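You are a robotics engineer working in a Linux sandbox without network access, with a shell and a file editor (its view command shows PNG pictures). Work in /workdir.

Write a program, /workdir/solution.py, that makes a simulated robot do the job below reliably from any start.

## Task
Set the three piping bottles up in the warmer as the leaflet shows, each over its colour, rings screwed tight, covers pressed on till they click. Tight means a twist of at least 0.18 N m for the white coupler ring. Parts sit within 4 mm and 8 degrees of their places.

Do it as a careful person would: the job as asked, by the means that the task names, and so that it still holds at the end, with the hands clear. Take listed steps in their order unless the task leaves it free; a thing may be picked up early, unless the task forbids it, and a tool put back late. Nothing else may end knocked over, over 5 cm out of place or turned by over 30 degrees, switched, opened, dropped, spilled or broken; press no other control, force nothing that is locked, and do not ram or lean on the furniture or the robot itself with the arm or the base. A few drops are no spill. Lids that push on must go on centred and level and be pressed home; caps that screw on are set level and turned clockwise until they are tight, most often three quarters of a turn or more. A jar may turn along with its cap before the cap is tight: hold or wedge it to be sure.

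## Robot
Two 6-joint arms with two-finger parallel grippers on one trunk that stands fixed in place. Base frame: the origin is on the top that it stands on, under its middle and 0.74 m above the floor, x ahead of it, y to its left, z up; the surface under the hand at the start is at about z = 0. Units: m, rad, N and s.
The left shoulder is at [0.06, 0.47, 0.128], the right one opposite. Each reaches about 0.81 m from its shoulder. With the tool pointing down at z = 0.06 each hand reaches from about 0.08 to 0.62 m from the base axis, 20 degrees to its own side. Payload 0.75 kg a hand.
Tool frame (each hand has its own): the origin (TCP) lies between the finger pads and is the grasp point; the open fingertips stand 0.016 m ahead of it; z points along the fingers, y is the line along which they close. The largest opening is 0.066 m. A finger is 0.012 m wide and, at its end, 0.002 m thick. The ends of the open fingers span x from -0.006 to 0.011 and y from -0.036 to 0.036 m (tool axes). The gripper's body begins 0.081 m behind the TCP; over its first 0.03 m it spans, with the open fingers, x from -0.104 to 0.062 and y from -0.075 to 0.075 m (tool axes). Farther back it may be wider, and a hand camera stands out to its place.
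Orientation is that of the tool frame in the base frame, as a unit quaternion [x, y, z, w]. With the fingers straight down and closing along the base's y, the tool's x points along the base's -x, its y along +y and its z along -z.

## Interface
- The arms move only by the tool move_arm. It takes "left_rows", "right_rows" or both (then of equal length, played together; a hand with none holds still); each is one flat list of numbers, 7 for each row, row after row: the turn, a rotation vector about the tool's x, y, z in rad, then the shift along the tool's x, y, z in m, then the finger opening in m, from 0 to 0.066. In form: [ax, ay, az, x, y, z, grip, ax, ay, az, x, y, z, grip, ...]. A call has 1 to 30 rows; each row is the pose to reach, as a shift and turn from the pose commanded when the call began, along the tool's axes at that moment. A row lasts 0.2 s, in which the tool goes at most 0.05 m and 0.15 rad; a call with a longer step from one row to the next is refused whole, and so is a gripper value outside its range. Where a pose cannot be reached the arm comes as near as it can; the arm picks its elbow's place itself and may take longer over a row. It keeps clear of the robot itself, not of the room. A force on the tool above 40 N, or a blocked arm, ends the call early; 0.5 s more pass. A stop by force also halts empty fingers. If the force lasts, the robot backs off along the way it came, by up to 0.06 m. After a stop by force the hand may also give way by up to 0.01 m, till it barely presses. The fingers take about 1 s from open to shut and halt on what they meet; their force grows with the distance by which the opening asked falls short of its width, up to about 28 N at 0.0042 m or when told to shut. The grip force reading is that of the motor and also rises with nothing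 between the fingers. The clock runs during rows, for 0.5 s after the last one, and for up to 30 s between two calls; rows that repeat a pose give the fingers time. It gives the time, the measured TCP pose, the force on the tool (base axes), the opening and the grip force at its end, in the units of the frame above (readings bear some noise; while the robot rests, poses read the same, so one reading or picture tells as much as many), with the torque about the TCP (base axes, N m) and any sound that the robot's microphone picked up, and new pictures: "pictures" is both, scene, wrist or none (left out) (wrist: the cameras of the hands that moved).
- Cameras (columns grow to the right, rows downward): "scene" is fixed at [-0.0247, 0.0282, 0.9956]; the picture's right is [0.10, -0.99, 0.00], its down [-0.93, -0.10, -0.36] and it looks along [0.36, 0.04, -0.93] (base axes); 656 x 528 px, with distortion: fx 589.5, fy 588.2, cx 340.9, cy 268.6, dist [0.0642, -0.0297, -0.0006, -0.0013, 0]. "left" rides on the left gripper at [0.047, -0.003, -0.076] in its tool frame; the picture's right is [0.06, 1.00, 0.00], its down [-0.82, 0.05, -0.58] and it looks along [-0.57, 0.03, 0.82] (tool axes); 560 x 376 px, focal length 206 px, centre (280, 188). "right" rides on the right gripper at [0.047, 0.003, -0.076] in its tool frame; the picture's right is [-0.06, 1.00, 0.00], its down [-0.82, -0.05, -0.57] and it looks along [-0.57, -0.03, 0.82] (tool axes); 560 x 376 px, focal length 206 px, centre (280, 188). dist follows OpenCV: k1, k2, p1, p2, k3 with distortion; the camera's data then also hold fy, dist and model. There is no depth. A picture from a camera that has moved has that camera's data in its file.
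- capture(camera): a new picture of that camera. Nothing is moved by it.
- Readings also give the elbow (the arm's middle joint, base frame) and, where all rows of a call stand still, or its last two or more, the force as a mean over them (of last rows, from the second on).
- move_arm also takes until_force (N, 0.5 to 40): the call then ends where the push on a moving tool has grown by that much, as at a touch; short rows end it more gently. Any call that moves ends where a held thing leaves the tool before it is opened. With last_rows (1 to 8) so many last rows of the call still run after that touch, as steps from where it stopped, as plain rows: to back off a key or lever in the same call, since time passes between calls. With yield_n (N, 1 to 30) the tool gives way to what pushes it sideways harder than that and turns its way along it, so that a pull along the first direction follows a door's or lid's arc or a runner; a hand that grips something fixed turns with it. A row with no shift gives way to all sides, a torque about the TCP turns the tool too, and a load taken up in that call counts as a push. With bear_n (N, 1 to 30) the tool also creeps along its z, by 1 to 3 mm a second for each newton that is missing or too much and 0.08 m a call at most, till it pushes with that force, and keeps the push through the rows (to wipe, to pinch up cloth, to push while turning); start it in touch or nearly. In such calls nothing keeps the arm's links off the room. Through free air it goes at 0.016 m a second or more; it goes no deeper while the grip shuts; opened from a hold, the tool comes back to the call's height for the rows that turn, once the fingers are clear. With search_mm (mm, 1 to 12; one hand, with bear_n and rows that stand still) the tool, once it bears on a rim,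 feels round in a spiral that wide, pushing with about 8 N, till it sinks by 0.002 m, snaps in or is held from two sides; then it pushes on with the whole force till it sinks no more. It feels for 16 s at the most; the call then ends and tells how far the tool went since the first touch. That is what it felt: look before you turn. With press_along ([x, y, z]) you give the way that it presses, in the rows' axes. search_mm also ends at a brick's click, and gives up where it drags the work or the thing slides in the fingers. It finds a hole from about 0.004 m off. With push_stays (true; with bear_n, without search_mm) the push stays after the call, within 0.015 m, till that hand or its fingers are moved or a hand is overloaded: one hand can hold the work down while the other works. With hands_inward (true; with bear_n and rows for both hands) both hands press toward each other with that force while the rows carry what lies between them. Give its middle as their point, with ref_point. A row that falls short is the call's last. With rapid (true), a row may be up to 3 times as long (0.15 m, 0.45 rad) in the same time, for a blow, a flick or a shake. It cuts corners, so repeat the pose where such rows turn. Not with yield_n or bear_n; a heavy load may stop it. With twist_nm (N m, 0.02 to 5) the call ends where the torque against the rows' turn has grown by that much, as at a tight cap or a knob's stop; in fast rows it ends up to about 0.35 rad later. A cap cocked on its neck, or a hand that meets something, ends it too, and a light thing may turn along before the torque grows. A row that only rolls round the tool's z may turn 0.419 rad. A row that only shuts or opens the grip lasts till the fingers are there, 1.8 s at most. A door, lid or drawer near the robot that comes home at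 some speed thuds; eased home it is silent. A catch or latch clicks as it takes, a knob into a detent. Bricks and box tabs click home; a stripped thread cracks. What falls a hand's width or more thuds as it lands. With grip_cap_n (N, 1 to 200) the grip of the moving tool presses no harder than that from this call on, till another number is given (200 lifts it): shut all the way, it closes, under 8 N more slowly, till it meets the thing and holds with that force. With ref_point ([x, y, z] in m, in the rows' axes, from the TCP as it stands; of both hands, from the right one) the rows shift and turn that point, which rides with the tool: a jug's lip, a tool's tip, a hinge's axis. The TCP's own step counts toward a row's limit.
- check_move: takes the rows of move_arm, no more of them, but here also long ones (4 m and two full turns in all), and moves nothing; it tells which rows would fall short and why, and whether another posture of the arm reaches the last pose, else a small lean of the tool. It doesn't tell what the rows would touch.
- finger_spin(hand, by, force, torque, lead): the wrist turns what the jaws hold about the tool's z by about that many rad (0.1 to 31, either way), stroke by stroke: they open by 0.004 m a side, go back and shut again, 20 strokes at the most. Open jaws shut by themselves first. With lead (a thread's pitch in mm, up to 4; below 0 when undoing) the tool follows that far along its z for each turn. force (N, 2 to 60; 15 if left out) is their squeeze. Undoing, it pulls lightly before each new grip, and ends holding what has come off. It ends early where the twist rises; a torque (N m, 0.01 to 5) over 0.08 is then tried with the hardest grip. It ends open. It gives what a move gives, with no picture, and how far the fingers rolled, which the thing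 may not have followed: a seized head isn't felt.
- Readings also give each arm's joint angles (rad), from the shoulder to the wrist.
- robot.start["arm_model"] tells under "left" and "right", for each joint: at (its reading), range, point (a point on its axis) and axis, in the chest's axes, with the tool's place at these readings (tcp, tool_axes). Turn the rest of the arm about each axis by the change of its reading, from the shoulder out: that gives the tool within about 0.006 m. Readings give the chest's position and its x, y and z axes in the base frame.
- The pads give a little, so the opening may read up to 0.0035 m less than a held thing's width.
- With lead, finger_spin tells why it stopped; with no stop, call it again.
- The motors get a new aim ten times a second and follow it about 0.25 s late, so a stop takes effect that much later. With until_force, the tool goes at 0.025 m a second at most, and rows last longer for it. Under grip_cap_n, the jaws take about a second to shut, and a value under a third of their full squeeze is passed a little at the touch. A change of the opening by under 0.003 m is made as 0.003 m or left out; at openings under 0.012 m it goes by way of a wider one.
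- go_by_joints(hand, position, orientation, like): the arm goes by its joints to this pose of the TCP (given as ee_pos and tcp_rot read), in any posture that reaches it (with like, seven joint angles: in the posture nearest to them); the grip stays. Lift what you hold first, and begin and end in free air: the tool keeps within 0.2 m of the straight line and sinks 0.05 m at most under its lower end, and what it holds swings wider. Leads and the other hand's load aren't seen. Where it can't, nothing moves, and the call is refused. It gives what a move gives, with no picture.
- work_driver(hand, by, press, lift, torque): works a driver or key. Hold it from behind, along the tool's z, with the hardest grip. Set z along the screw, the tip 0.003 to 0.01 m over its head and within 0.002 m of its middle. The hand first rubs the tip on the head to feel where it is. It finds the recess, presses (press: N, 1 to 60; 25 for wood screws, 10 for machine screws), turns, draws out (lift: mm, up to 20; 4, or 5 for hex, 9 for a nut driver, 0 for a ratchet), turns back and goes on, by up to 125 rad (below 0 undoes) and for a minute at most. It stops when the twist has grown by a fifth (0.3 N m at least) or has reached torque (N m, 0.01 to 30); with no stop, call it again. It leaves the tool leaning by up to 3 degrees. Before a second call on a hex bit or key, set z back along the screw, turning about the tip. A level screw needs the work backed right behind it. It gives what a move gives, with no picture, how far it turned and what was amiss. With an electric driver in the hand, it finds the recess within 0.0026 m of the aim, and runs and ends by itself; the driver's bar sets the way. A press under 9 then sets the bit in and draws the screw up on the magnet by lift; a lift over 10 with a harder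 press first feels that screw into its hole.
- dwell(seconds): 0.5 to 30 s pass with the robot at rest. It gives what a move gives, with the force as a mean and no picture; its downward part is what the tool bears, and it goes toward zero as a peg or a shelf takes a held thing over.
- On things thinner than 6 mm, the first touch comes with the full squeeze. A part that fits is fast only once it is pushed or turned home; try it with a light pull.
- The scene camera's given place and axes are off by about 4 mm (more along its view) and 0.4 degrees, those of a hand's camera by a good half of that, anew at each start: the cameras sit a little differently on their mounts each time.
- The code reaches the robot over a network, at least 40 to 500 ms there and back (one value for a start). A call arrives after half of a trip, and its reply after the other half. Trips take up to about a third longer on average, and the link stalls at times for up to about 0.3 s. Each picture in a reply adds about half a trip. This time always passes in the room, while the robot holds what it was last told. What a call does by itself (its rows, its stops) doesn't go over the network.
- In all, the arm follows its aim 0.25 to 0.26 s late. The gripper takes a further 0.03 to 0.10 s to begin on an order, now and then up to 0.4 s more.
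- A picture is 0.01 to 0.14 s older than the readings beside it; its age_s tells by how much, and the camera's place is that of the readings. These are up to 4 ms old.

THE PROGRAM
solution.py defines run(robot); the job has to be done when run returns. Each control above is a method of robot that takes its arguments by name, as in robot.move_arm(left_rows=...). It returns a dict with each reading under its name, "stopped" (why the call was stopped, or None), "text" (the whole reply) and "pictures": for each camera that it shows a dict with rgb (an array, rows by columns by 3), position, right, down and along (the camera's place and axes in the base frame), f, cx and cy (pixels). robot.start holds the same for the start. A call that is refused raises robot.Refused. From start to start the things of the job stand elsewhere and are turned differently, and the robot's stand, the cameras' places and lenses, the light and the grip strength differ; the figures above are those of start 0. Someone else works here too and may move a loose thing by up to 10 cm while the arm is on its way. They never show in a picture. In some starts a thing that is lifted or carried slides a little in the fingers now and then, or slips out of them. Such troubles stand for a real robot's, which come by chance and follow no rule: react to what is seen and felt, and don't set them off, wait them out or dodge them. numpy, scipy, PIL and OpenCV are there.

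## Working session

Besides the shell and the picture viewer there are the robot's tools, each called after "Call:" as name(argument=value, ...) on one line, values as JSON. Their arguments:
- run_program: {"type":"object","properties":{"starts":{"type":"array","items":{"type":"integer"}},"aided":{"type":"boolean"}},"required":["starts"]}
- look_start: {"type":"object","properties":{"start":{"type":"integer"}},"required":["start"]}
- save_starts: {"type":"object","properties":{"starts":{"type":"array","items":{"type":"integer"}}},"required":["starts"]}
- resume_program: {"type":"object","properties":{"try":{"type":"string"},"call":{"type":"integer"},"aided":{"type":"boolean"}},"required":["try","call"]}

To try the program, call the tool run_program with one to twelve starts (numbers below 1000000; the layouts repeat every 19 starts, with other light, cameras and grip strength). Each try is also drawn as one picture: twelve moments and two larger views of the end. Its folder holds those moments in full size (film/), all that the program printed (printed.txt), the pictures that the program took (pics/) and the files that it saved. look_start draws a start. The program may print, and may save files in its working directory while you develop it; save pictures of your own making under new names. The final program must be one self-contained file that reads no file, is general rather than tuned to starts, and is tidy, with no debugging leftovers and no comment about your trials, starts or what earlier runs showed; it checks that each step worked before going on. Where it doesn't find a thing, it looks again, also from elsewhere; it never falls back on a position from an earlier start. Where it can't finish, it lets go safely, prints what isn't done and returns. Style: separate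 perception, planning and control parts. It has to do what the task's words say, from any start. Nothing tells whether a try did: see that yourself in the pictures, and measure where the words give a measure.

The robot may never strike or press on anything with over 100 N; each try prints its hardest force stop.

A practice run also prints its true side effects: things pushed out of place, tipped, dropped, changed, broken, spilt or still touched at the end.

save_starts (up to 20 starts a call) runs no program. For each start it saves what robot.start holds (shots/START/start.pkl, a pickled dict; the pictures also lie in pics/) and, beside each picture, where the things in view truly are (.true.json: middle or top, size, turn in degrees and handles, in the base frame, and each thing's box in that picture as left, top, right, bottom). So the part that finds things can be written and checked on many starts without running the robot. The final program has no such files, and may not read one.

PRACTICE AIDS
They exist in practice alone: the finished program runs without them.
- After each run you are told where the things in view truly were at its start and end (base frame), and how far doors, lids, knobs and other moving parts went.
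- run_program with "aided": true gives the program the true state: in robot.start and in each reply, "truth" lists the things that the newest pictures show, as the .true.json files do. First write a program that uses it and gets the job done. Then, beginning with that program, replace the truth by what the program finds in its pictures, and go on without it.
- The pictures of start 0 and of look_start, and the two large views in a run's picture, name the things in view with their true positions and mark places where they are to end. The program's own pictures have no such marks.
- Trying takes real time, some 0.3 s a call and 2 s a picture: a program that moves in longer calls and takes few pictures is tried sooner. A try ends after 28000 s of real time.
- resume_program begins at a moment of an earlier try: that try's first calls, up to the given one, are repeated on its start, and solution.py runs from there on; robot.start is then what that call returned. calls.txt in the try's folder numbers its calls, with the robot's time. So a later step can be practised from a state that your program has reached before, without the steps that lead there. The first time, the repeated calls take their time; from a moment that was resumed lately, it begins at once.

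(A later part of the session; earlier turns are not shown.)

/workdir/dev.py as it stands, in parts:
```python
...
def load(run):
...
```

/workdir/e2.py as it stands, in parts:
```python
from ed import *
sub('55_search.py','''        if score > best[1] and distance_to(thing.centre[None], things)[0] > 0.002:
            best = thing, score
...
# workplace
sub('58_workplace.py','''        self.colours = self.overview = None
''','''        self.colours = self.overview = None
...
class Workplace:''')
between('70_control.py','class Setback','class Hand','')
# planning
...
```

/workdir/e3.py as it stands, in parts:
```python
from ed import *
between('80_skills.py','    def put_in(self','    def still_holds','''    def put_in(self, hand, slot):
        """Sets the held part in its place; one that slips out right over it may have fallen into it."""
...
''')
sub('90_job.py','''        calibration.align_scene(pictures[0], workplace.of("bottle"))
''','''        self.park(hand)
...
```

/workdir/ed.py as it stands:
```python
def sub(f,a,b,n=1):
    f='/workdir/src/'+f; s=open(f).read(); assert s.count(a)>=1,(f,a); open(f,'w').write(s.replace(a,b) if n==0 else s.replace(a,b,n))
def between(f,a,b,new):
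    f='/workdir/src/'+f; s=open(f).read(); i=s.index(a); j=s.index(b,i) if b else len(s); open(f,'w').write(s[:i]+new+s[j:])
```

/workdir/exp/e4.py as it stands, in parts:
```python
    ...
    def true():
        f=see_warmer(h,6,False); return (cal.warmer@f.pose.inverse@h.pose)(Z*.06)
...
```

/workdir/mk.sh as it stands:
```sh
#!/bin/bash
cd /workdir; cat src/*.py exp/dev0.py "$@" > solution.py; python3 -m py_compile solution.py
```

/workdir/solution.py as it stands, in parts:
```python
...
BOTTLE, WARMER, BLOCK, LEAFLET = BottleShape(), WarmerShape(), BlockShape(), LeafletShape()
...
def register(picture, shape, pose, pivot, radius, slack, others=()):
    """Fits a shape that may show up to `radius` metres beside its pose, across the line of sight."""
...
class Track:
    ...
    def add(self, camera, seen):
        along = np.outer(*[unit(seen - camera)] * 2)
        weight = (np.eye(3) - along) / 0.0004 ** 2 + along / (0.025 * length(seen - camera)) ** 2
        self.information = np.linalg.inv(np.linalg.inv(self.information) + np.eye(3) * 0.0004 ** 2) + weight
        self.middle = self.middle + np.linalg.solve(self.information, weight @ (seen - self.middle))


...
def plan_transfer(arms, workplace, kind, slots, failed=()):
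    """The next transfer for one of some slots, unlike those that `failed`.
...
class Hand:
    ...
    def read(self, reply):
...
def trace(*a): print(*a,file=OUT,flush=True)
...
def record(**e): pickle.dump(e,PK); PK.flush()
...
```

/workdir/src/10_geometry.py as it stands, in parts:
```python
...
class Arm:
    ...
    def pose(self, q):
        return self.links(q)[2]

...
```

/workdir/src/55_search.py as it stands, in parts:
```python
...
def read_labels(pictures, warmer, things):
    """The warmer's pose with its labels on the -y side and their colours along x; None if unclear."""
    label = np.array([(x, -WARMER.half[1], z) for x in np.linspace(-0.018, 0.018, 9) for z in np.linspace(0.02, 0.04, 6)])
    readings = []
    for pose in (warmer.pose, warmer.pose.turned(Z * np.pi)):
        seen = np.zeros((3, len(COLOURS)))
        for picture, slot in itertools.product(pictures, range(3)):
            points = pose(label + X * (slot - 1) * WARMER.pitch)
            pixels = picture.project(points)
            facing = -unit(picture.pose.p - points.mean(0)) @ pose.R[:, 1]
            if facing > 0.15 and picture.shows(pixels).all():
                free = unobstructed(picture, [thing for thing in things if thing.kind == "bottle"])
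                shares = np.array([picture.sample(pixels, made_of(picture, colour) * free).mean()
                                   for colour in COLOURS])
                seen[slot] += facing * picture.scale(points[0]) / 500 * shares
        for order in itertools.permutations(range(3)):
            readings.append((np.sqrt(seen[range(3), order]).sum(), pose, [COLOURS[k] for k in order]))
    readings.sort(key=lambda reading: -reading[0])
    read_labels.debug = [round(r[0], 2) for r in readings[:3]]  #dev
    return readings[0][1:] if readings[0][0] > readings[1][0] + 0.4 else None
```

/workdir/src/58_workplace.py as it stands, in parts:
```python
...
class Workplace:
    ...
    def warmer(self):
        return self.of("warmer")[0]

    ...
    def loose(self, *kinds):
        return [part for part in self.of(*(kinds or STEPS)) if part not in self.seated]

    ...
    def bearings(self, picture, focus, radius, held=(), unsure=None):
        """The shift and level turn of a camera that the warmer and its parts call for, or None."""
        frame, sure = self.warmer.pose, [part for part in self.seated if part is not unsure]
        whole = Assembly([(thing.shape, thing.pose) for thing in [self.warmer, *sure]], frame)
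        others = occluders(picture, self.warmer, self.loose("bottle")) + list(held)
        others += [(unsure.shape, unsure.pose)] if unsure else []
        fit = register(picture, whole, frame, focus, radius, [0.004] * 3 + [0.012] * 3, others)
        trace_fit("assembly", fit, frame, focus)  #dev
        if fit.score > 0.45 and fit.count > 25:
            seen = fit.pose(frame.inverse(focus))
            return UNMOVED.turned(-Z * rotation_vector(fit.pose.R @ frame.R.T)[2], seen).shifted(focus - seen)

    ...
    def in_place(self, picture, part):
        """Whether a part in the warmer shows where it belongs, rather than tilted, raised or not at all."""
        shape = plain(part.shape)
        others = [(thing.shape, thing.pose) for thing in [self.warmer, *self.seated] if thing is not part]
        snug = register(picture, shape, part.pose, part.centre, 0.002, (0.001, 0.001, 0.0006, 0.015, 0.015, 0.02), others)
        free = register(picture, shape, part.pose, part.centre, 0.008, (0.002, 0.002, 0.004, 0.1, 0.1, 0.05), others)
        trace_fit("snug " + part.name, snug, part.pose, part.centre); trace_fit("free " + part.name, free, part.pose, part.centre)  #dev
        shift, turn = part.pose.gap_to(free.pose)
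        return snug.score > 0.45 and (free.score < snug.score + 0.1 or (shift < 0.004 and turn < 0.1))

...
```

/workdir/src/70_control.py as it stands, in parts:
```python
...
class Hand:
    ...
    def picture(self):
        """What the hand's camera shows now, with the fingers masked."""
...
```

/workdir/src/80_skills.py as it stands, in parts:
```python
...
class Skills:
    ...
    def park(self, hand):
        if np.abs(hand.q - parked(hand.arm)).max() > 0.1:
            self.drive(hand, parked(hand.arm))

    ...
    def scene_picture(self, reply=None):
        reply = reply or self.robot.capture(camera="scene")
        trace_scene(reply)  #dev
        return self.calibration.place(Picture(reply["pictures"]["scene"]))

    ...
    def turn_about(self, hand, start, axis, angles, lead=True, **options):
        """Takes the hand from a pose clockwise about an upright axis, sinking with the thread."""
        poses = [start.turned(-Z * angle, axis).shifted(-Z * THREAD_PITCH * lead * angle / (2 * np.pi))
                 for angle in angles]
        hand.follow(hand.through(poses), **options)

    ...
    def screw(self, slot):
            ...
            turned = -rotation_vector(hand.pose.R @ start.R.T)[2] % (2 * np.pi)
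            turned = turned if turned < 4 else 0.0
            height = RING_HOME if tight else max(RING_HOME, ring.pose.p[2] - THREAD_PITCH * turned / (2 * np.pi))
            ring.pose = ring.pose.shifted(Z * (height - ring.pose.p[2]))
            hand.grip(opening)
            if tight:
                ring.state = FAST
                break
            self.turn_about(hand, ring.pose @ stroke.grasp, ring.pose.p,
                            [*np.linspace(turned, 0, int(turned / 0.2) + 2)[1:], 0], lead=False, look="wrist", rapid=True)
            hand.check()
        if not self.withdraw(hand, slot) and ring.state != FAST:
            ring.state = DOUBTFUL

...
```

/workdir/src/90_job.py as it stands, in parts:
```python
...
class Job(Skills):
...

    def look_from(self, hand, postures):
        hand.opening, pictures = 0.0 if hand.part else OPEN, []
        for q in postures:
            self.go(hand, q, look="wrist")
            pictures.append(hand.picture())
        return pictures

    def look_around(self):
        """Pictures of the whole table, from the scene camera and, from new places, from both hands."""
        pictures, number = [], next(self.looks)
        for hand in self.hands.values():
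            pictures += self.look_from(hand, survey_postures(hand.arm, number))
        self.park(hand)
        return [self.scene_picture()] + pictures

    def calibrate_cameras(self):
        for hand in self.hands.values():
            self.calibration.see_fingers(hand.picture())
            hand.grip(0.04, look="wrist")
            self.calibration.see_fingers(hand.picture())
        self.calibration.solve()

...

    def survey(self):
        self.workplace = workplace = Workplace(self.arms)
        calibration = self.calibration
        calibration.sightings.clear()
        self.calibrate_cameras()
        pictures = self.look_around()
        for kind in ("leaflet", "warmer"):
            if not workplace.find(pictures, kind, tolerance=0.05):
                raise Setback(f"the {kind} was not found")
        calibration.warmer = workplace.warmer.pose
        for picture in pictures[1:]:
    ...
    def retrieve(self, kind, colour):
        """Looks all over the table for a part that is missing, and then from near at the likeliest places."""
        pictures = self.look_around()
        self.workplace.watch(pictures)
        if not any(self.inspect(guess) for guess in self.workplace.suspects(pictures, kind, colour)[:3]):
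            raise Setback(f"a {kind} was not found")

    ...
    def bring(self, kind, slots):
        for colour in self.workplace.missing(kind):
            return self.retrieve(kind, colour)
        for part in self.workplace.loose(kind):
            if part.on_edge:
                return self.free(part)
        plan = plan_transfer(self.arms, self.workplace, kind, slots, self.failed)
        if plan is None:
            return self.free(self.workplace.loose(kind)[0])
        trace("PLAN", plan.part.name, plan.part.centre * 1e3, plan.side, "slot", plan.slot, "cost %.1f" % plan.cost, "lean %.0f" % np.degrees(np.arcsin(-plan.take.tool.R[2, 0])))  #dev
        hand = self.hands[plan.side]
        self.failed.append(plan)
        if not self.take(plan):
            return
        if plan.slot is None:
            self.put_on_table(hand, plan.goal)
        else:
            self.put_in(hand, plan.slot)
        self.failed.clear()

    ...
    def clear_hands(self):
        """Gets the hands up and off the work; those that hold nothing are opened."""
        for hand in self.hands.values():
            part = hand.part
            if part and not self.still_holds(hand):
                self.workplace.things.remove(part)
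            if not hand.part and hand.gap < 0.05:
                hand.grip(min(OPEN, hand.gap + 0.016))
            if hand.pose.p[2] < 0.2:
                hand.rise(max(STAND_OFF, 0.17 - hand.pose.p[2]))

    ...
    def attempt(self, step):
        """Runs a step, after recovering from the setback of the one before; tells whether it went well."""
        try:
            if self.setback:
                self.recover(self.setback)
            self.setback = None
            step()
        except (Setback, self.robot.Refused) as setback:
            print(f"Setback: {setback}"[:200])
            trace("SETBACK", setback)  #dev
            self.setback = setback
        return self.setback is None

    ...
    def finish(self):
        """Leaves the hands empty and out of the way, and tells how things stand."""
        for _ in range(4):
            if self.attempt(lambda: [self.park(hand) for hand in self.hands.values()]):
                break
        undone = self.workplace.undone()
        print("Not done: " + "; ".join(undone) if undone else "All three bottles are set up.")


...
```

```bash
cd /workdir && python3 - <<'EOF'
from ed import *
sub('58_workplace.py','''        if fit.score > 0.45 and fit.count > 25:
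            seen =''','''        if fit.score > 0.38 and fit.count > 25:
            seen =''')
sub('90_job.py','if not hand.part and hand.gap < 0.05:','if not hand.part and hand.opening < 0.05:')
sub('90_job.py','''        """Runs a step, after recovering from the setback of the one before; tells whether it went well."""''','''        """Runs a step, after recovering from the setback of the one before; tells whether it went well.

        A refused call, or any other error, is a setback too: the hands must get clear whatever happens.
        """''')
sub('90_job.py','except (Setback, self.robot.Refused) as setback:','except Exception as setback:')
sub('90_job.py','''            trace("SETBACK", setback)  #dev
''','''            trace("SETBACK", setback, "" if isinstance(setback, Setback) else "CRASH " + __import__("traceback").format_exc())  #dev
''')
EOF
cat > mkfinal.sh <<'EOF'
#!/bin/bash
cd /workdir; cat src/*.py | grep -v '#dev$' > solution.py; python3 -m py_compile solution.py
EOF
chmod +x mkfinal.sh; ./mkfinal.sh; wc -l solution.py; grep -n "trace\|record\|debug\|#dev" solution.py; python3 -m pyflakes solution.py 2>&1 | head; python3 -m flake8 --version 2>&1 | head -1; awk 'length>120{print FILENAME": "FNR": "length}' solution.py
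python3 - <<'EOF'
import ast,re,collections
s=open('/workdir/solution.py').read(); t=ast.parse(s)
words=collections.Counter(re.findall(r'[A-Za-z_]\w*',re.sub(r'""".*?"""','',s,flags=re.S)))
names=set()
for n in ast.walk(t):
    if isinstance(n,(ast.FunctionDef,ast.ClassDef)): names.add(n.name)
    if isinstance(n,ast.Name) and isinstance(n.ctx,ast.Store): names.add(n.id)
    if isinstance(n,ast.Attribute) and isinstance(n.ctx,ast.Store): names.add(n.attr)
    if isinstance(n,ast.alias): names.add(n.asname or n.name)
print([n for n in names if words[n]<2])
for f in ast.walk(t):
    if isinstance(f,ast.FunctionDef):
        st={n.id for n in ast.walk(f) if isinstance(n,ast.Name) and isinstance(n.ctx,ast.Store)}|{a.arg for a in f.args.args}
        ld={n.id for n in ast.walk(f) if isinstance(n,ast.Name) and isinstance(n.ctx,ast.Load)}
        u=st-ld-{'_','self'}
        if u: print(f.name,u)
EOF
```

```text
2490 solution.py
1106:def traces(picture, kind, colour, things):
1129:    marks = [mark for picture in pictures for mark in traces(picture, kind, colour, things)]
1819:        """Goes along true joint angles. If `touching`, a push that builds up stays on record."""
python3.13: No module named pyflakes
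python3.13: No module named flake8
solution.py: 1178: 122
solution.py: 1329: 122
solution.py: 2250: 122
['run', '__matmul__', '__call__']
outline {'eye'}
outline {'eye'}
```

```bash
cd /workdir && python3 - <<'EOF'
from ed import *
s=open('src/10_geometry.py').read()
open('src/10_geometry.py','w').write('''"""Sets three piping bottles up in their warmer: bottles, then tips, then rings, then covers.

Perception fits the outlines of known shapes to the pictures, and calibrates the arms on the warmer.
Planning picks an arm, a grasp and a route with room around them. Control carries that out, guided
by the hand cameras, and checks each step by sight, opening, twist or sound.
"""
'''+s)
sub('55_search.py','''    label = np.array([(x, -WARMER.half[1], z) for x in np.linspace(-0.018, 0.018, 9) for z in np.linspace(0.02, 0.04, 6)])
''','''    label = np.array([(x, -WARMER.half[1], z)
                      for x in np.linspace(-0.018, 0.018, 9) for z in np.linspace(0.02, 0.04, 6)])
''')
sub('58_workplace.py','''        snug = register(picture, shape, part.pose, part.centre, 0.002, (0.001, 0.001, 0.0006, 0.015, 0.015, 0.02), others)
        free = register(picture, shape, part.pose, part.centre, 0.008, (0.002, 0.002, 0.004, 0.1, 0.1, 0.05), others)
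''','''        snug, free = (register(picture, shape, part.pose, part.centre, radius, slack, others) for radius, slack in (
            (0.002, (0.001, 0.001, 0.0006, 0.015, 0.015, 0.02)), (0.008, (0.002, 0.002, 0.004, 0.1, 0.1, 0.05))))
''')
sub('80_skills.py','''            self.turn_about(hand, ring.pose @ stroke.grasp, ring.pose.p,
                            [*np.linspace(turned, 0, int(turned / 0.2) + 2)[1:], 0], lead=False, look="wrist", rapid=True)
''','''            back = [*np.linspace(turned, 0, int(turned / 0.2) + 2)[1:], 0]
            self.turn_about(hand, ring.pose @ stroke.grasp, ring.pose.p, back, lead=False, look="wrist", rapid=True)
''')
sub('90_job.py','''        for colour in self.workplace.missing(kind):
            return self.retrieve(kind, colour)
        for part in self.workplace.loose(kind):
            if part.on_edge:
                return self.free(part)
        plan = plan_transfer(self.arms, self.workplace, kind, slots, self.failed)
        if plan is None:
            return self.free(self.workplace.loose(kind)[0])
''','''        """Brings a part of some kind to one of some slots, or at least nearer to being brought there."""
        missing, parts = self.workplace.missing(kind), self.workplace.loose(kind)
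        if missing:
            return self.retrieve(kind, missing[0])
        for part in parts:
            if part.on_edge:
                return self.free(part)
        plan = plan_transfer(self.arms, self.workplace, kind, slots, self.failed)
        if plan is None:
            return self.free(parts[0])
''')
sub('90_job.py','''    def look_from(self, hand, postures):
''','''    def park_both(self):
        for hand in self.hands.values():
            self.park(hand)

    def look_from(self, hand, postures):
''')
sub('90_job.py','''        self.park(hand)
        return [self.scene_picture()]''','''        self.park_both()
        return [self.scene_picture()]''')
sub('90_job.py','''        self.park(hand)
        before, now''','''        self.park_both()
        before, now''')
sub('90_job.py','self.attempt(lambda: [self.park(hand) for hand in self.hands.values()])','self.attempt(self.park_both)')
sub('90_job.py','''    def survey(self):
''','''    def survey(self):
        """Calibrates the arms and finds the warmer, its colours and the parts."""
''')
sub('90_job.py','''    def calibrate_cameras(self):
''','''    def calibrate_cameras(self):
        """Finds how each hand's camera is mounted, from the fingers in its picture."""
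''')
sub('70_control.py','If `touching`, a push that builds up stays on record.','If `touching`, a push that builds up is kept up.')
EOF
./mkfinal.sh; awk 'length>120{print FILENAME": "FNR": "length}' solution.py; sed -n '/^def run/,$p' solution.py; rm -rf old/src_030; cp -r src old/src_030
```

```text
def run(robot):
    job = Job(robot)
    job.work()
    job.finish()
```

Call:
run_program(starts=[1000,1001,1002,1003,1004,1005,1006,1007])

```text
start 1000: the program ran to its end; ended at 849 s after 388 calls; force stops 0; side effects: none; picture: runs/030_start1000/film.png
truly, at the start (base frame, m): melt warmer middle [0.217, 0.243, 0.023], turned 23.0 degrees; orange piping bottle middle [0.242, 0.481, 0.046], turned 34.0 degrees; steel piping tip middle [0.15, 0.092, 0.021], turned 176.0 degrees; green piping bottle middle [0.406, 0.22, 0.046], turned -91.0 degrees; steel piping tip middle [0.085, -0.218, 0.021], turned 99.0 degrees; purple piping bottle middle [0.316, 0.43, 0.046], turned -5.0 degrees; steel piping tip middle [0.133, -0.252, 0.021], turned -161.0 degrees; white coupler ring middle [0.127, -0.073, 0.008], turned 170.0 degrees; black tip cover middle [0.246, -0.06, 0.01], turned -172.0 degrees; white coupler ring middle [0.442, -0.313, 0.008], turned 55.0 degrees; black tip cover middle [0.264, 0.024, 0.01], turned -153.0 degrees; white coupler ring middle [0.447, -0.134, 0.008], turned 53.0 degrees; black tip cover middle [0.319, 0.023, 0.01], turned 147.0 degrees; nozzle block middle [0.36, -0.21, 0.007], turned -90.0 degrees; leaflet middle [0.61, 0.141, 0.133], turned -101.0 degrees
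truly, at the end (base frame, m): melt warmer middle [0.217, 0.243, 0.023], turned 23.0 degrees; orange piping bottle middle [0.148, 0.214, 0.06], turned -160.0 degrees; steel piping tip middle [0.217, 0.243, 0.119], turned -162.0 degrees; green piping bottle middle [0.217, 0.243, 0.06], turned -70.0 degrees; steel piping tip middle [0.288, 0.272, 0.119], turned 165.0 degrees; purple piping bottle middle [0.287, 0.272, 0.06], turned -67.0 degrees; steel piping tip middle [0.148, 0.214, 0.119], turned -160.0 degrees; white coupler ring middle [0.217, 0.243, 0.102], turned 172.0 degrees; black tip cover middle [0.288, 0.272, 0.132], turned 54.0 degrees; white coupler ring middle [0.148, 0.214, 0.102], turned 11.0 degrees; black tip cover middle [0.217, 0.243, 0.132], turned -138.0 degrees; white coupler ring middle [0.287, 0.272, 0.102], turned -167.0 degrees; black tip cover middle [0.148, 0.214, 0.132], turned -153.0 degrees
All three bottles are set up.

start 1001: the program ran to its end; ended at 904 s after 385 calls; force stops 0; side effects: none; picture: runs/030_start1001/film.png
truly, at the start (base frame, m): melt warmer middle [0.309, 0.014, 0.023], turned -78.0 degrees; orange piping bottle middle [0.276, 0.198, 0.046], turned 164.0 degrees; steel piping tip middle [0.076, -0.192, 0.021], turned -118.0 degrees; green piping bottle middle [0.168, 0.252, 0.046], turned -100.0 degrees; steel piping tip middle [0.519, -0.245, 0.021], turned -29.0 degrees; purple piping bottle middle [0.386, 0.208, 0.046], turned -134.0 degrees; steel piping tip middle [0.224, -0.242, 0.021], turned -148.0 degrees; black tip cover middle [0.402, -0.111, 0.01], turned 80.0 degrees; white coupler ring middle [0.201, 0.061, 0.008], turned -152.0 degrees; black tip cover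 middle [0.304, -0.273, 0.01], turned -93.0 degrees; white coupler ring middle [0.528, -0.399, 0.008], turned 56.0 degrees; black tip cover middle [0.181, -0.119, 0.01], turned -130.0 degrees; nozzle block middle [0.41, -0.26, 0.007], turned -90.0 degrees; leaflet middle [0.654, 0.071, 0.133], turned -94.0 degrees
truly, at the end (base frame, m): melt warmer middle [0.309, 0.015, 0.023], turned -78.0 degrees; orange piping bottle middle [0.293, 0.088, 0.06], turned 100.0 degrees; green piping bottle middle [0.309, 0.015, 0.06], turned -79.0 degrees; steel piping tip middle [0.293, 0.088, 0.119], turned 13.0 degrees; purple piping bottle middle [0.324, -0.059, 0.06], turned -170.0 degrees; white coupler ring middle [0.324, -0.059, 0.102], turned 70.0 degrees; black tip cover middle [0.293, 0.088, 0.132], turned -9.0 degrees; white coupler ring middle [0.293, 0.088, 0.102], turned -60.0 degrees; black tip cover middle [0.31, 0.015, 0.132], turned 171.0 degrees; white coupler ring middle [0.309, 0.015, 0.102], turned 89.0 degrees; black tip cover middle [0.324, -0.059, 0.132], turned -39.0 degrees
All three bottles are set up.

start 1002: the program ran to its end; ended at 1052 s after 428 calls; force stops 0; side effects: none; picture: runs/030_start1002/film.png
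truly, at the start (base frame, m): melt warmer middle [0.222, 0.01, 0.023], turned 16.0 degrees; orange piping bottle middle [0.303, 0.163, 0.046], turned 151.0 degrees; steel piping tip middle [0.069, -0.3, 0.021], turned -15.0 degrees; green piping bottle middle [0.271, 0.299, 0.046], turned -132.0 degrees; steel piping tip middle [0.284, -0.289, 0.021], turned 66.0 degrees; purple piping bottle middle [0.301, -0.155, 0.046], turned -42.0 degrees; steel piping tip middle [0.19, -0.102, 0.021], turned 106.0 degrees; white coupler ring middle [0.392, 0.145, 0.008], turned -135.0 degrees; black tip cover middle [0.258, -0.222, 0.01], turned -34.0 degrees; white coupler ring middle [0.427, -0.131, 0.008], turned -60.0 degrees; black tip cover middle [0.199, -0.405, 0.01], turned -110.0 degrees; white coupler ring middle [0.165, -0.186, 0.008], turned 12.0 degrees; black tip cover middle [0.221, -0.159, 0.01], turned 107.0 degrees; nozzle block middle [0.41, -0.26, 0.007], turned -90.0 degrees; leaflet middle [0.654, -0.049, 0.133], turned -96.0 degrees
truly, at the end (base frame, m): melt warmer middle [0.222, 0.01, 0.023], turned 16.0 degrees; orange piping bottle middle [0.15, -0.009, 0.06], turned -165.0 degrees; steel piping tip middle [0.294, 0.03, 0.119], turned -172.0 degrees; green piping bottle middle [0.223, 0.01, 0.06], turned -166.0 degrees; steel piping tip middle [0.223, 0.011, 0.119], turned 81.0 degrees; purple piping bottle middle [0.294, 0.031, 0.06], turned -76.0 degrees; steel piping tip middle [0.15, -0.009, 0.119], turned -150.0 degrees; white coupler ring middle [0.294, 0.031, 0.102], turned -124.0 degrees; black tip cover middle [0.15, -0.009, 0.132], turned -47.0 degrees; white coupler ring middle [0.223, 0.01, 0.102], turned -57.0 degrees; black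 tip cover middle [0.223, 0.011, 0.132], turned -89.0 degrees; white coupler ring middle [0.15, -0.009, 0.102], turned 29.0 degrees; black tip cover middle [0.294, 0.03, 0.132], turned 32.0 degrees
Setback: the tip is no longer where it was
Setback: the fingers did not get around the cover
Setback: the fingers did not get around the cover
Setback: the fingers did not get around the cover
All three bottles are set up.

start 1003: the program ran to its end; ended at 924 s after 417 calls; force stops 0; side effects: none; picture: runs/030_start1003/film.png
truly, at the start (base frame, m): melt warmer middle [0.361, 0.02, 0.023], turned -7.0 degrees; orange piping bottle middle [0.266, 0.257, 0.046], turned 31.0 degrees; steel piping tip middle [0.258, -0.253, 0.021], turned -25.0 degrees; green piping bottle middle [0.401, 0.131, 0.046], turned 65.0 degrees; steel piping tip middle [0.505, -0.19, 0.021], turned -145.0 degrees; purple piping bottle middle [0.198, 0.114, 0.046], turned -99.0 degrees; steel piping tip middle [0.115, -0.015, 0.021], turned 37.0 degrees; white coupler ring middle [0.503, -0.106, 0.008], turned 41.0 degrees; black tip cover middle [0.273, -0.341, 0.01], turned 60.0 degrees; white coupler ring middle [0.421, -0.088, 0.008], turned 164.0 degrees; black tip cover middle [0.179, 0.003, 0.01], turned 75.0 degrees; white coupler ring middle [0.257, -0.141, 0.008], turned 82.0 degrees; black tip cover middle [0.309, -0.149, 0.01], turned -16.0 degrees; nozzle block middle [0.41, -0.26, 0.007], turned -90.0 degrees; leaflet middle [0.65, 0.056, 0.133], turned -88.0 degrees
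truly, at the end (base frame, m): melt warmer middle [0.362, 0.02, 0.023], turned -7.0 degrees; orange piping bottle middle [0.287, 0.029, 0.06], turned -10.0 degrees; steel piping tip middle [0.287, 0.029, 0.119], turned -15.0 degrees; green piping bottle middle [0.362, 0.019, 0.06], turned 83.0 degrees; steel piping tip middle [0.436, 0.009, 0.119], turned -108.0 degrees; purple piping bottle middle [0.436, 0.009, 0.06], turned -7.0 degrees; steel piping tip middle [0.362, 0.019, 0.119], turned 152.0 degrees; white coupler ring middle [0.436, 0.009, 0.102], turned 30.0 degrees; black tip cover middle [0.287, 0.029, 0.132], turned 169.0 degrees; white coupler ring middle [0.362, 0.019, 0.102], turned 152.0 degrees; black tip cover middle [0.362, 0.019, 0.132], turned 48.0 degrees; white coupler ring middle [0.287, 0.029, 0.102], turned 111.0 degrees; black tip cover middle [0.436, 0.009, 0.132], turned -61.0 degrees
All three bottles are set up.

start 1004: the program ran to its end; ended at 939 s after 407 calls; force stops 0; side effects: none; picture: runs/030_start1004/film.png
truly, at the start (base frame, m): melt warmer middle [0.402, 0.008, 0.023], turned 1.0 degrees; orange piping bottle middle [0.218, 0.226, 0.046], turned -108.0 degrees; steel piping tip middle [0.354, -0.344, 0.021], turned -175.0 degrees; green piping bottle middle [0.334, 0.348, 0.046], turned 155.0 degrees; steel piping tip middle [0.438, 0.177, 0.021], turned 105.0 degrees; purple piping bottle middle [0.335, 0.204, 0.046], turned -170.0 degrees; steel piping tip middle [0.35, -0.123, 0.021], turned -164.0 degrees; white coupler ring middle [0.273, 0.101, 0.008], turned -104.0 degrees; black tip cover middle [0.357, 0.085, 0.01], turned 115.0 degrees; white coupler ring middle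 [0.197, -0.359, 0.008], turned -83.0 degrees; black tip cover middle [0.291, -0.252, 0.01], turned -106.0 degrees; white coupler ring middle [0.189, 0.018, 0.008], turned -159.0 degrees; black tip cover middle [0.21, -0.127, 0.01], turned 2.0 degrees; nozzle block middle [0.41, -0.16, 0.007], turned -90.0 degrees; leaflet middle [0.659, 0.016, 0.133], turned -87.0 degrees
truly, at the end (base frame, m): melt warmer middle [0.402, 0.008, 0.023], turned 1.0 degrees; orange piping bottle middle [0.327, 0.007, 0.06], turned -90.0 degrees; green piping bottle middle [0.403, 0.008, 0.06], turned 180.0 degrees; steel piping tip middle [0.477, 0.008, 0.119], turned 105.0 degrees; purple piping bottle middle [0.478, 0.008, 0.06], turned -89.0 degrees; steel piping tip middle [0.403, 0.008, 0.119], turned -104.0 degrees; white coupler ring middle [0.478, 0.008, 0.102], turned -86.0 degrees; black tip cover middle [0.477, 0.008, 0.132], turned 105.0 degrees; white coupler ring middle [0.403, 0.008, 0.102], turned 54.0 degrees; black tip cover middle [0.403, 0.008, 0.132], turned -59.0 degrees; white coupler ring middle [0.327, 0.007, 0.102], turned -157.0 degrees; black tip cover middle [0.327, 0.007, 0.132], turned 177.0 degrees
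All three bottles are set up.

start 1005: the program ran to its end; ended at 832 s after 393 calls; force stops 0; side effects: none; picture: runs/030_start1005/film.png
truly, at the start (base frame, m): melt warmer middle [0.316, 0.194, 0.023], turned 169.0 degrees; orange piping bottle middle [0.178, 0.364, 0.046], turned -24.0 degrees; steel piping tip middle [0.356, -0.051, 0.021], turned -115.0 degrees; green piping bottle middle [0.305, 0.007, 0.046], turned 74.0 degrees; steel piping tip middle [0.14, -0.026, 0.021], turned -141.0 degrees; purple piping bottle middle [0.249, 0.336, 0.046], turned -33.0 degrees; steel piping tip middle [0.233, -0.273, 0.021], turned 99.0 degrees; white coupler ring middle [0.434, -0.023, 0.008], turned -88.0 degrees; black tip cover middle [0.138, -0.294, 0.01], turned -175.0 degrees; white coupler ring middle [0.191, -0.197, 0.008], turned 155.0 degrees; black tip cover middle [0.205, -0.349, 0.01], turned 34.0 degrees; white coupler ring middle [0.339, -0.136, 0.008], turned 173.0 degrees; black tip cover middle [0.282, -0.381, 0.01], turned 111.0 degrees; nozzle block middle [0.41, -0.26, 0.007], turned -90.0 degrees; leaflet middle [0.669, 0.1, 0.133], turned -77.0 degrees
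truly, at the end (base frame, m): melt warmer middle [0.316, 0.194, 0.023], turned 169.0 degrees; orange piping bottle middle [0.39, 0.179, 0.06], turned -13.0 degrees; steel piping tip middle [0.316, 0.193, 0.119], turned -102.0 degrees; green piping bottle middle [0.316, 0.193, 0.06], turned 168.0 degrees; steel piping tip middle [0.39, 0.179, 0.119], turned -113.0 degrees; purple piping bottle middle [0.243, 0.207, 0.06], turned -13.0 degrees; white coupler ring middle [0.39, 0.179, 0.102], turned -87.0 degrees; black tip cover middle [0.39, 0.179, 0.132], turned -128.0 degrees; white coupler ring middle [0.243, 0.207, 0.102], turned 157.0 degrees; black tip cover middle [0.242, 0.207, 0.132], turned -102.0 degrees; white coupler ring middle [0.316, 0.193, 0.102], turned 113.0 degrees; black tip cover middle [0.316, 0.193, 0.132], turned -88.0 degrees
All three bottles are set up.

start 1006: the program ran to its end; ended at 1050 s after 395 calls; force stops 0; side effects: none; picture: runs/030_start1006/film.png
truly, at the start (base frame, m): melt warmer middle [0.325, 0.047, 0.023], turned -86.0 degrees; orange piping bottle middle [0.203, -0.019, 0.046], turned -144.0 degrees; steel piping tip middle [0.425, -0.06, 0.021], turned 16.0 degrees; green piping bottle middle [0.265, 0.294, 0.046], turned -35.0 degrees; steel piping tip middle [0.203, -0.287, 0.021], turned 119.0 degrees; purple piping bottle middle [0.304, 0.388, 0.046], turned 107.0 degrees; steel piping tip middle [0.091, -0.281, 0.021], turned -130.0 degrees; white coupler ring middle [0.173, 0.047, 0.008], turned 84.0 degrees; black tip cover middle [0.444, -0.414, 0.01], turned 24.0 degrees; white coupler ring middle [0.475, 0.046, 0.008], turned -133.0 degrees; black tip cover middle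 [0.219, -0.124, 0.01], turned 72.0 degrees; white coupler ring middle [0.477, -0.342, 0.008], turned -155.0 degrees; black tip cover middle [0.261, -0.311, 0.01], turned -75.0 degrees; nozzle block middle [0.41, -0.26, 0.007], turned -90.0 degrees; leaflet middle [0.671, 0.015, 0.133], turned -89.0 degrees
truly, at the end (base frame, m): melt warmer middle [0.325, 0.047, 0.023], turned -86.0 degrees; orange piping bottle middle [0.32, 0.122, 0.06], turned -179.0 degrees; green piping bottle middle [0.326, 0.046, 0.06], turned -87.0 degrees; purple piping bottle middle [0.331, -0.028, 0.06], turned 3.0 degrees; steel piping tip middle [0.325, 0.046, 0.119], turned -6.0 degrees; white coupler ring middle [0.32, 0.122, 0.102], turned 85.0 degrees; black tip cover middle [0.32, 0.121, 0.132], turned -134.0 degrees; white coupler ring middle [0.326, 0.046, 0.102], turned -146.0 degrees; black tip cover middle [0.325, 0.046, 0.132], turned 171.0 degrees; white coupler ring middle [0.331, -0.028, 0.102], turned -107.0 degrees; black tip cover middle [0.331, -0.028, 0.132], turned -18.0 degrees
Setback: the cover was lost from sight
All three bottles are set up.

start 1007: the program ran to its end; ended at 951 s after 382 calls; force stops 0; side effects: none; picture: runs/030_start1007/film.png
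truly, at the start (base frame, m): melt warmer middle [0.434, 0.107, 0.023], turned -104.0 degrees; orange piping bottle middle [0.215, 0.224, 0.046], turned -149.0 degrees; steel piping tip middle [0.234, 0.095, 0.021], turned 19.0 degrees; green piping bottle middle [0.316, 0.331, 0.046], turned -113.0 degrees; steel piping tip middle [0.332, 0.15, 0.021], turned 105.0 degrees; purple piping bottle middle [0.421, 0.425, 0.046], turned 165.0 degrees; steel piping tip middle [0.439, -0.136, 0.021], turned 95.0 degrees; white coupler ring middle [0.314, 0.018, 0.008], turned -108.0 degrees; black tip cover middle [0.142, 0.153, 0.01], turned -17.0 degrees; white coupler ring middle [0.388, -0.27, 0.008], turned 155.0 degrees; black tip cover middle [0.268, -0.194, 0.01], turned -66.0 degrees; white coupler ring middle [0.128, -0.001, 0.008], turned -109.0 degrees; black tip cover middle [0.083, -0.109, 0.01], turned -78.0 degrees; nozzle block middle [0.36, -0.11, 0.007], turned -90.0 degrees; leaflet middle [0.637, 0.181, 0.133], turned -95.0 degrees
truly, at the end (base frame, m): melt warmer middle [0.434, 0.107, 0.023], turned -104.0 degrees; orange piping bottle middle [0.452, 0.179, 0.06], turned -106.0 degrees; green piping bottle middle [0.435, 0.107, 0.06], turned 166.0 degrees; steel piping tip middle [0.435, 0.107, 0.119], turned 107.0 degrees; purple piping bottle middle [0.416, 0.033, 0.06], turned 75.0 degrees; steel piping tip middle [0.417, 0.033, 0.119], turned 110.0 degrees; white coupler ring middle [0.452, 0.179, 0.102], turned 74.0 degrees; black tip cover middle [0.452, 0.179, 0.132], turned 123.0 degrees; white coupler ring middle [0.416, 0.033, 0.102], turned 159.0 degrees; black tip cover middle [0.435, 0.107, 0.132], turned -102.0 degrees; white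 coupler ring middle [0.435, 0.107, 0.102], turned -90.0 degrees; black tip cover middle [0.417, 0.033, 0.132], turned 179.0 degrees
All three bottles are set up.
```

View /workdir/runs/030_start1002/film.png

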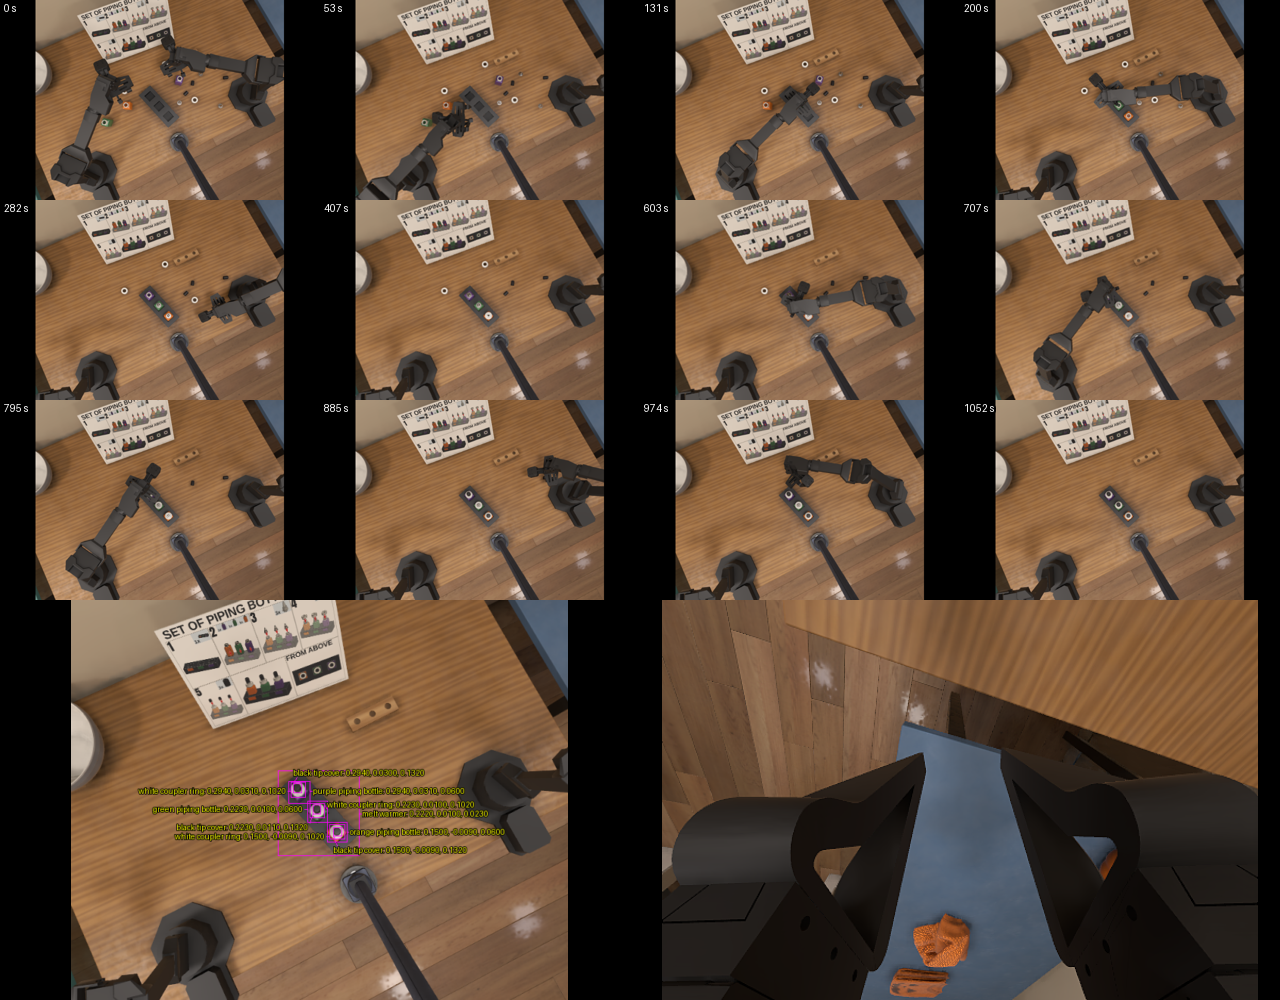

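```bash
cd /workdir; ls runs/030_start1002 runs/030_start1002/film; ls runs/030_start1002/pics | wc -l; ls runs/030_start1002/pics | tail -5; df -h /workdir | tail -1
```

```text
runs/030_start1002:
calls.txt
film
film.png
pics
printed.txt
solution.py

runs/030_start1002/film:
00_0s.png
01_53s.png
02_131s.png
03_200s.png
04_282s.png
05_407s.png
06_603s.png
07_707s.png
08_795s.png
09_885s.png
10_974s.png
11_1052s.png
514
447_left.png
448_left.json
448_left.png
454_left.json
454_left.png
/dev/vda        252G   14G   69G  17% /
```

```bash
cd /workdir && ./mk.sh && python3 - <<'EOF'
import json
for t in json.load(open('/workdir/shots/14/pics/000_scene.true.json'))['things']: print(t['name'].split()[-1],t['centre'],t['yaw'],end='; ')
EOF
```

```text
warmer [0.222, 0.01, 0.023] 16.0; bottle [0.303, 0.163, 0.046] 151.0; tip [0.069, -0.3, 0.021] -15.0; bottle [0.271, 0.299, 0.046] -132.0; tip [0.284, -0.289, 0.021] 66.0; bottle [0.301, -0.155, 0.046] -42.0; tip [0.19, -0.102, 0.021] 106.0; ring [0.392, 0.145, 0.008] -135.0; cover [0.258, -0.222, 0.01] -34.0; ring [0.427, -0.131, 0.008] -60.0; cover [0.199, -0.405, 0.01] -110.0; ring [0.165, -0.186, 0.008] 12.0; cover [0.221, -0.159, 0.01] 107.0; block [0.41, -0.26, 0.007] -90.0; leaflet [0.654, -0.049, 0.133] -96.0; 
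```

Call:
run_program(starts=[1002,1006,1021,1025], aided=true)

```text
start 1002: the program ran to its end; ended at 978 s after 411 calls; force stops 0; side effects: none; picture: runs/031_start1002/film.png
truly, at the start (base frame, m): melt warmer middle [0.222, 0.01, 0.023], turned 16.0 degrees; orange piping bottle middle [0.303, 0.163, 0.046], turned 151.0 degrees; steel piping tip middle [0.069, -0.3, 0.021], turned -15.0 degrees; green piping bottle middle [0.271, 0.299, 0.046], turned -132.0 degrees; steel piping tip middle [0.284, -0.289, 0.021], turned 66.0 degrees; purple piping bottle middle [0.301, -0.155, 0.046], turned -42.0 degrees; steel piping tip middle [0.19, -0.102, 0.021], turned 106.0 degrees; white coupler ring middle [0.392, 0.145, 0.008], turned -135.0 degrees; black tip cover middle [0.258, -0.222, 0.01], turned -34.0 degrees; white coupler ring middle [0.427, -0.131, 0.008], turned -60.0 degrees; black tip cover middle [0.199, -0.405, 0.01], turned -110.0 degrees; white coupler ring middle [0.165, -0.186, 0.008], turned 12.0 degrees; black tip cover middle [0.221, -0.159, 0.01], turned 107.0 degrees; nozzle block middle [0.41, -0.26, 0.007], turned -90.0 degrees; leaflet middle [0.654, -0.049, 0.133], turned -96.0 degrees
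truly, at the end (base frame, m): melt warmer middle [0.222, 0.01, 0.023], turned 16.0 degrees; orange piping bottle middle [0.15, -0.01, 0.06], turned -166.0 degrees; steel piping tip middle [0.15, -0.01, 0.119], turned 0.0 degrees; green piping bottle middle [0.223, 0.01, 0.06], turned -166.0 degrees; steel piping tip middle [0.223, 0.01, 0.119], turned 96.0 degrees; purple piping bottle middle [0.294, 0.03, 0.06], turned -76.0 degrees; steel piping tip middle [0.294, 0.03, 0.119], turned 76.0 degrees; white coupler ring middle [0.294, 0.03, 0.102], turned -177.0 degrees; black tip cover middle [0.15, -0.01, 0.132], turned -63.0 degrees; white coupler ring middle [0.223, 0.01, 0.102], turned -86.0 degrees; black tip cover middle [0.223, 0.01, 0.132], turned -85.0 degrees; white coupler ring middle [0.15, -0.01, 0.102], turned 0.0 degrees; black tip cover middle [0.294, 0.03, 0.132], turned 23.0 degrees
Setback: the fingers did not get around the cover
All three bottles are set up.

start 1006: the program ran to its end; ended at 1100 s after 414 calls; force stops 0; side effects: none; picture: runs/031_start1006/film.png
truly, at the start (base frame, m): melt warmer middle [0.325, 0.047, 0.023], turned -86.0 degrees; orange piping bottle middle [0.203, -0.019, 0.046], turned -144.0 degrees; steel piping tip middle [0.425, -0.06, 0.021], turned 16.0 degrees; green piping bottle middle [0.265, 0.294, 0.046], turned -35.0 degrees; steel piping tip middle [0.203, -0.287, 0.021], turned 119.0 degrees; purple piping bottle middle [0.304, 0.388, 0.046], turned 107.0 degrees; steel piping tip middle [0.091, -0.281, 0.021], turned -130.0 degrees; white coupler ring middle [0.173, 0.047, 0.008], turned 84.0 degrees; black tip cover middle [0.444, -0.414, 0.01], turned 24.0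 degrees; white coupler ring middle [0.475, 0.046, 0.008], turned -133.0 degrees; black tip cover middle [0.219, -0.124, 0.01], turned 72.0 degrees; white coupler ring middle [0.477, -0.342, 0.008], turned -155.0 degrees; black tip cover middle [0.261, -0.311, 0.01], turned -75.0 degrees; nozzle block middle [0.41, -0.26, 0.007], turned -90.0 degrees; leaflet middle [0.671, 0.015, 0.133], turned -89.0 degrees
truly, at the end (base frame, m): melt warmer middle [0.325, 0.047, 0.023], turned -86.0 degrees; orange piping bottle middle [0.32, 0.122, 0.06], turned -179.0 degrees; green piping bottle middle [0.325, 0.046, 0.06], turned -87.0 degrees; purple piping bottle middle [0.331, -0.027, 0.06], turned 4.0 degrees; steel piping tip middle [0.325, 0.046, 0.119], turned -15.0 degrees; white coupler ring middle [0.32, 0.122, 0.102], turned 82.0 degrees; black tip cover middle [0.32, 0.121, 0.132], turned -167.0 degrees; white coupler ring middle [0.325, 0.046, 0.102], turned -132.0 degrees; black tip cover middle [0.325, 0.046, 0.132], turned -175.0 degrees; white coupler ring middle [0.331, -0.027, 0.102], turned -121.0 degrees; black tip cover middle [0.331, -0.027, 0.132], turned -33.0 degrees
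Setback: the fingers did not take the tip
All three bottles are set up.

start 1021: the program ran to its end; ended at 874 s after 402 calls; force stops 0; side effects: none; picture: runs/031_start1021/film.png
truly, at the start (base frame, m): melt warmer middle [0.222, 0.01, 0.023], turned 16.0 degrees; orange piping bottle middle [0.303, 0.163, 0.046], turned 151.0 degrees; steel piping tip middle [0.069, -0.3, 0.021], turned -15.0 degrees; green piping bottle middle [0.271, 0.299, 0.046], turned -132.0 degrees; steel piping tip middle [0.284, -0.289, 0.021], turned 66.0 degrees; purple piping bottle middle [0.301, -0.154, 0.046], turned -42.0 degrees; steel piping tip middle [0.191, -0.102, 0.021], turned 106.0 degrees; white coupler ring middle [0.392, 0.145, 0.008], turned -135.0 degrees; black tip cover middle [0.258, -0.222, 0.01], turned -34.0 degrees; white coupler ring middle [0.427, -0.13, 0.008], turned -60.0 degrees; black tip cover middle [0.199, -0.404, 0.01], turned -110.0 degrees; white coupler ring middle [0.165, -0.186, 0.008], turned 12.0 degrees; black tip cover middle [0.221, -0.159, 0.01], turned 107.0 degrees; nozzle block middle [0.41, -0.26, 0.007], turned -90.0 degrees; leaflet middle [0.654, -0.049, 0.133], turned -96.0 degrees
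truly, at the end (base frame, m): melt warmer middle [0.222, 0.01, 0.023], turned 16.0 degrees; orange piping bottle middle [0.15, -0.009, 0.06], turned -167.0 degrees; steel piping tip middle [0.151, -0.009, 0.119], turned -157.0 degrees; green piping bottle middle [0.223, 0.01, 0.06], turned -167.0 degrees; steel piping tip middle [0.222, 0.01, 0.119], turned 92.0 degrees; purple piping bottle middle [0.294, 0.031, 0.06], turned -77.0 degrees; steel piping tip middle [0.294, 0.031, 0.119], turned 73.0 degrees; white coupler ring middle [0.294, 0.031, 0.102], turned -161.0 degrees; black tip cover middle [0.151, -0.009, 0.132], turned -40.0 degrees; white coupler ring middle [0.223, 0.01, 0.102], turned -57.0 degrees; black tip cover middle [0.222, 0.01, 0.132], turned -44.0 degrees; white coupler ring middle [0.15, -0.009, 0.102], turned -1.0 degrees; black tip cover middle [0.294, 0.031, 0.132], turned 41.0 degrees
Setback: the ring was lost from sight
All three bottles are set up.

start 1025: the program ran to its end; ended at 820 s after 383 calls; force stops 0; side effects: none; picture: runs/031_start1025/film.png
truly, at the start (base frame, m): melt warmer middle [0.325, 0.047, 0.023], turned -86.0 degrees; orange piping bottle middle [0.203, -0.019, 0.046], turned -144.0 degrees; steel piping tip middle [0.425, -0.06, 0.021], turned 16.0 degrees; green piping bottle middle [0.265, 0.294, 0.046], turned -35.0 degrees; steel piping tip middle [0.203, -0.287, 0.021], turned 119.0 degrees; purple piping bottle middle [0.304, 0.388, 0.046], turned 107.0 degrees; steel piping tip middle [0.091, -0.281, 0.021], turned -130.0 degrees; white coupler ring middle [0.173, 0.047, 0.008], turned 84.0 degrees; black tip cover middle [0.444, -0.414, 0.01], turned 24.0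 degrees; white coupler ring middle [0.475, 0.046, 0.008], turned -133.0 degrees; black tip cover middle [0.219, -0.124, 0.01], turned 72.0 degrees; white coupler ring middle [0.477, -0.342, 0.008], turned -155.0 degrees; black tip cover middle [0.261, -0.311, 0.01], turned -75.0 degrees; nozzle block middle [0.41, -0.26, 0.007], turned -90.0 degrees; leaflet middle [0.671, 0.015, 0.133], turned -89.0 degrees
truly, at the end (base frame, m): melt warmer middle [0.325, 0.047, 0.023], turned -86.0 degrees; orange piping bottle middle [0.32, 0.121, 0.06], turned -178.0 degrees; green piping bottle middle [0.325, 0.047, 0.06], turned -88.0 degrees; purple piping bottle middle [0.33, -0.027, 0.06], turned 4.0 degrees; steel piping tip middle [0.325, 0.047, 0.119], turned 64.0 degrees; white coupler ring middle [0.32, 0.121, 0.102], turned 85.0 degrees; black tip cover middle [0.32, 0.121, 0.132], turned -157.0 degrees; white coupler ring middle [0.325, 0.047, 0.102], turned -147.0 degrees; black tip cover middle [0.325, 0.047, 0.132], turned -149.0 degrees; white coupler ring middle [0.33, -0.027, 0.102], turned -166.0 degrees; black tip cover middle [0.33, -0.028, 0.132], turned -30.0 degrees
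All three bottles are set up.
```

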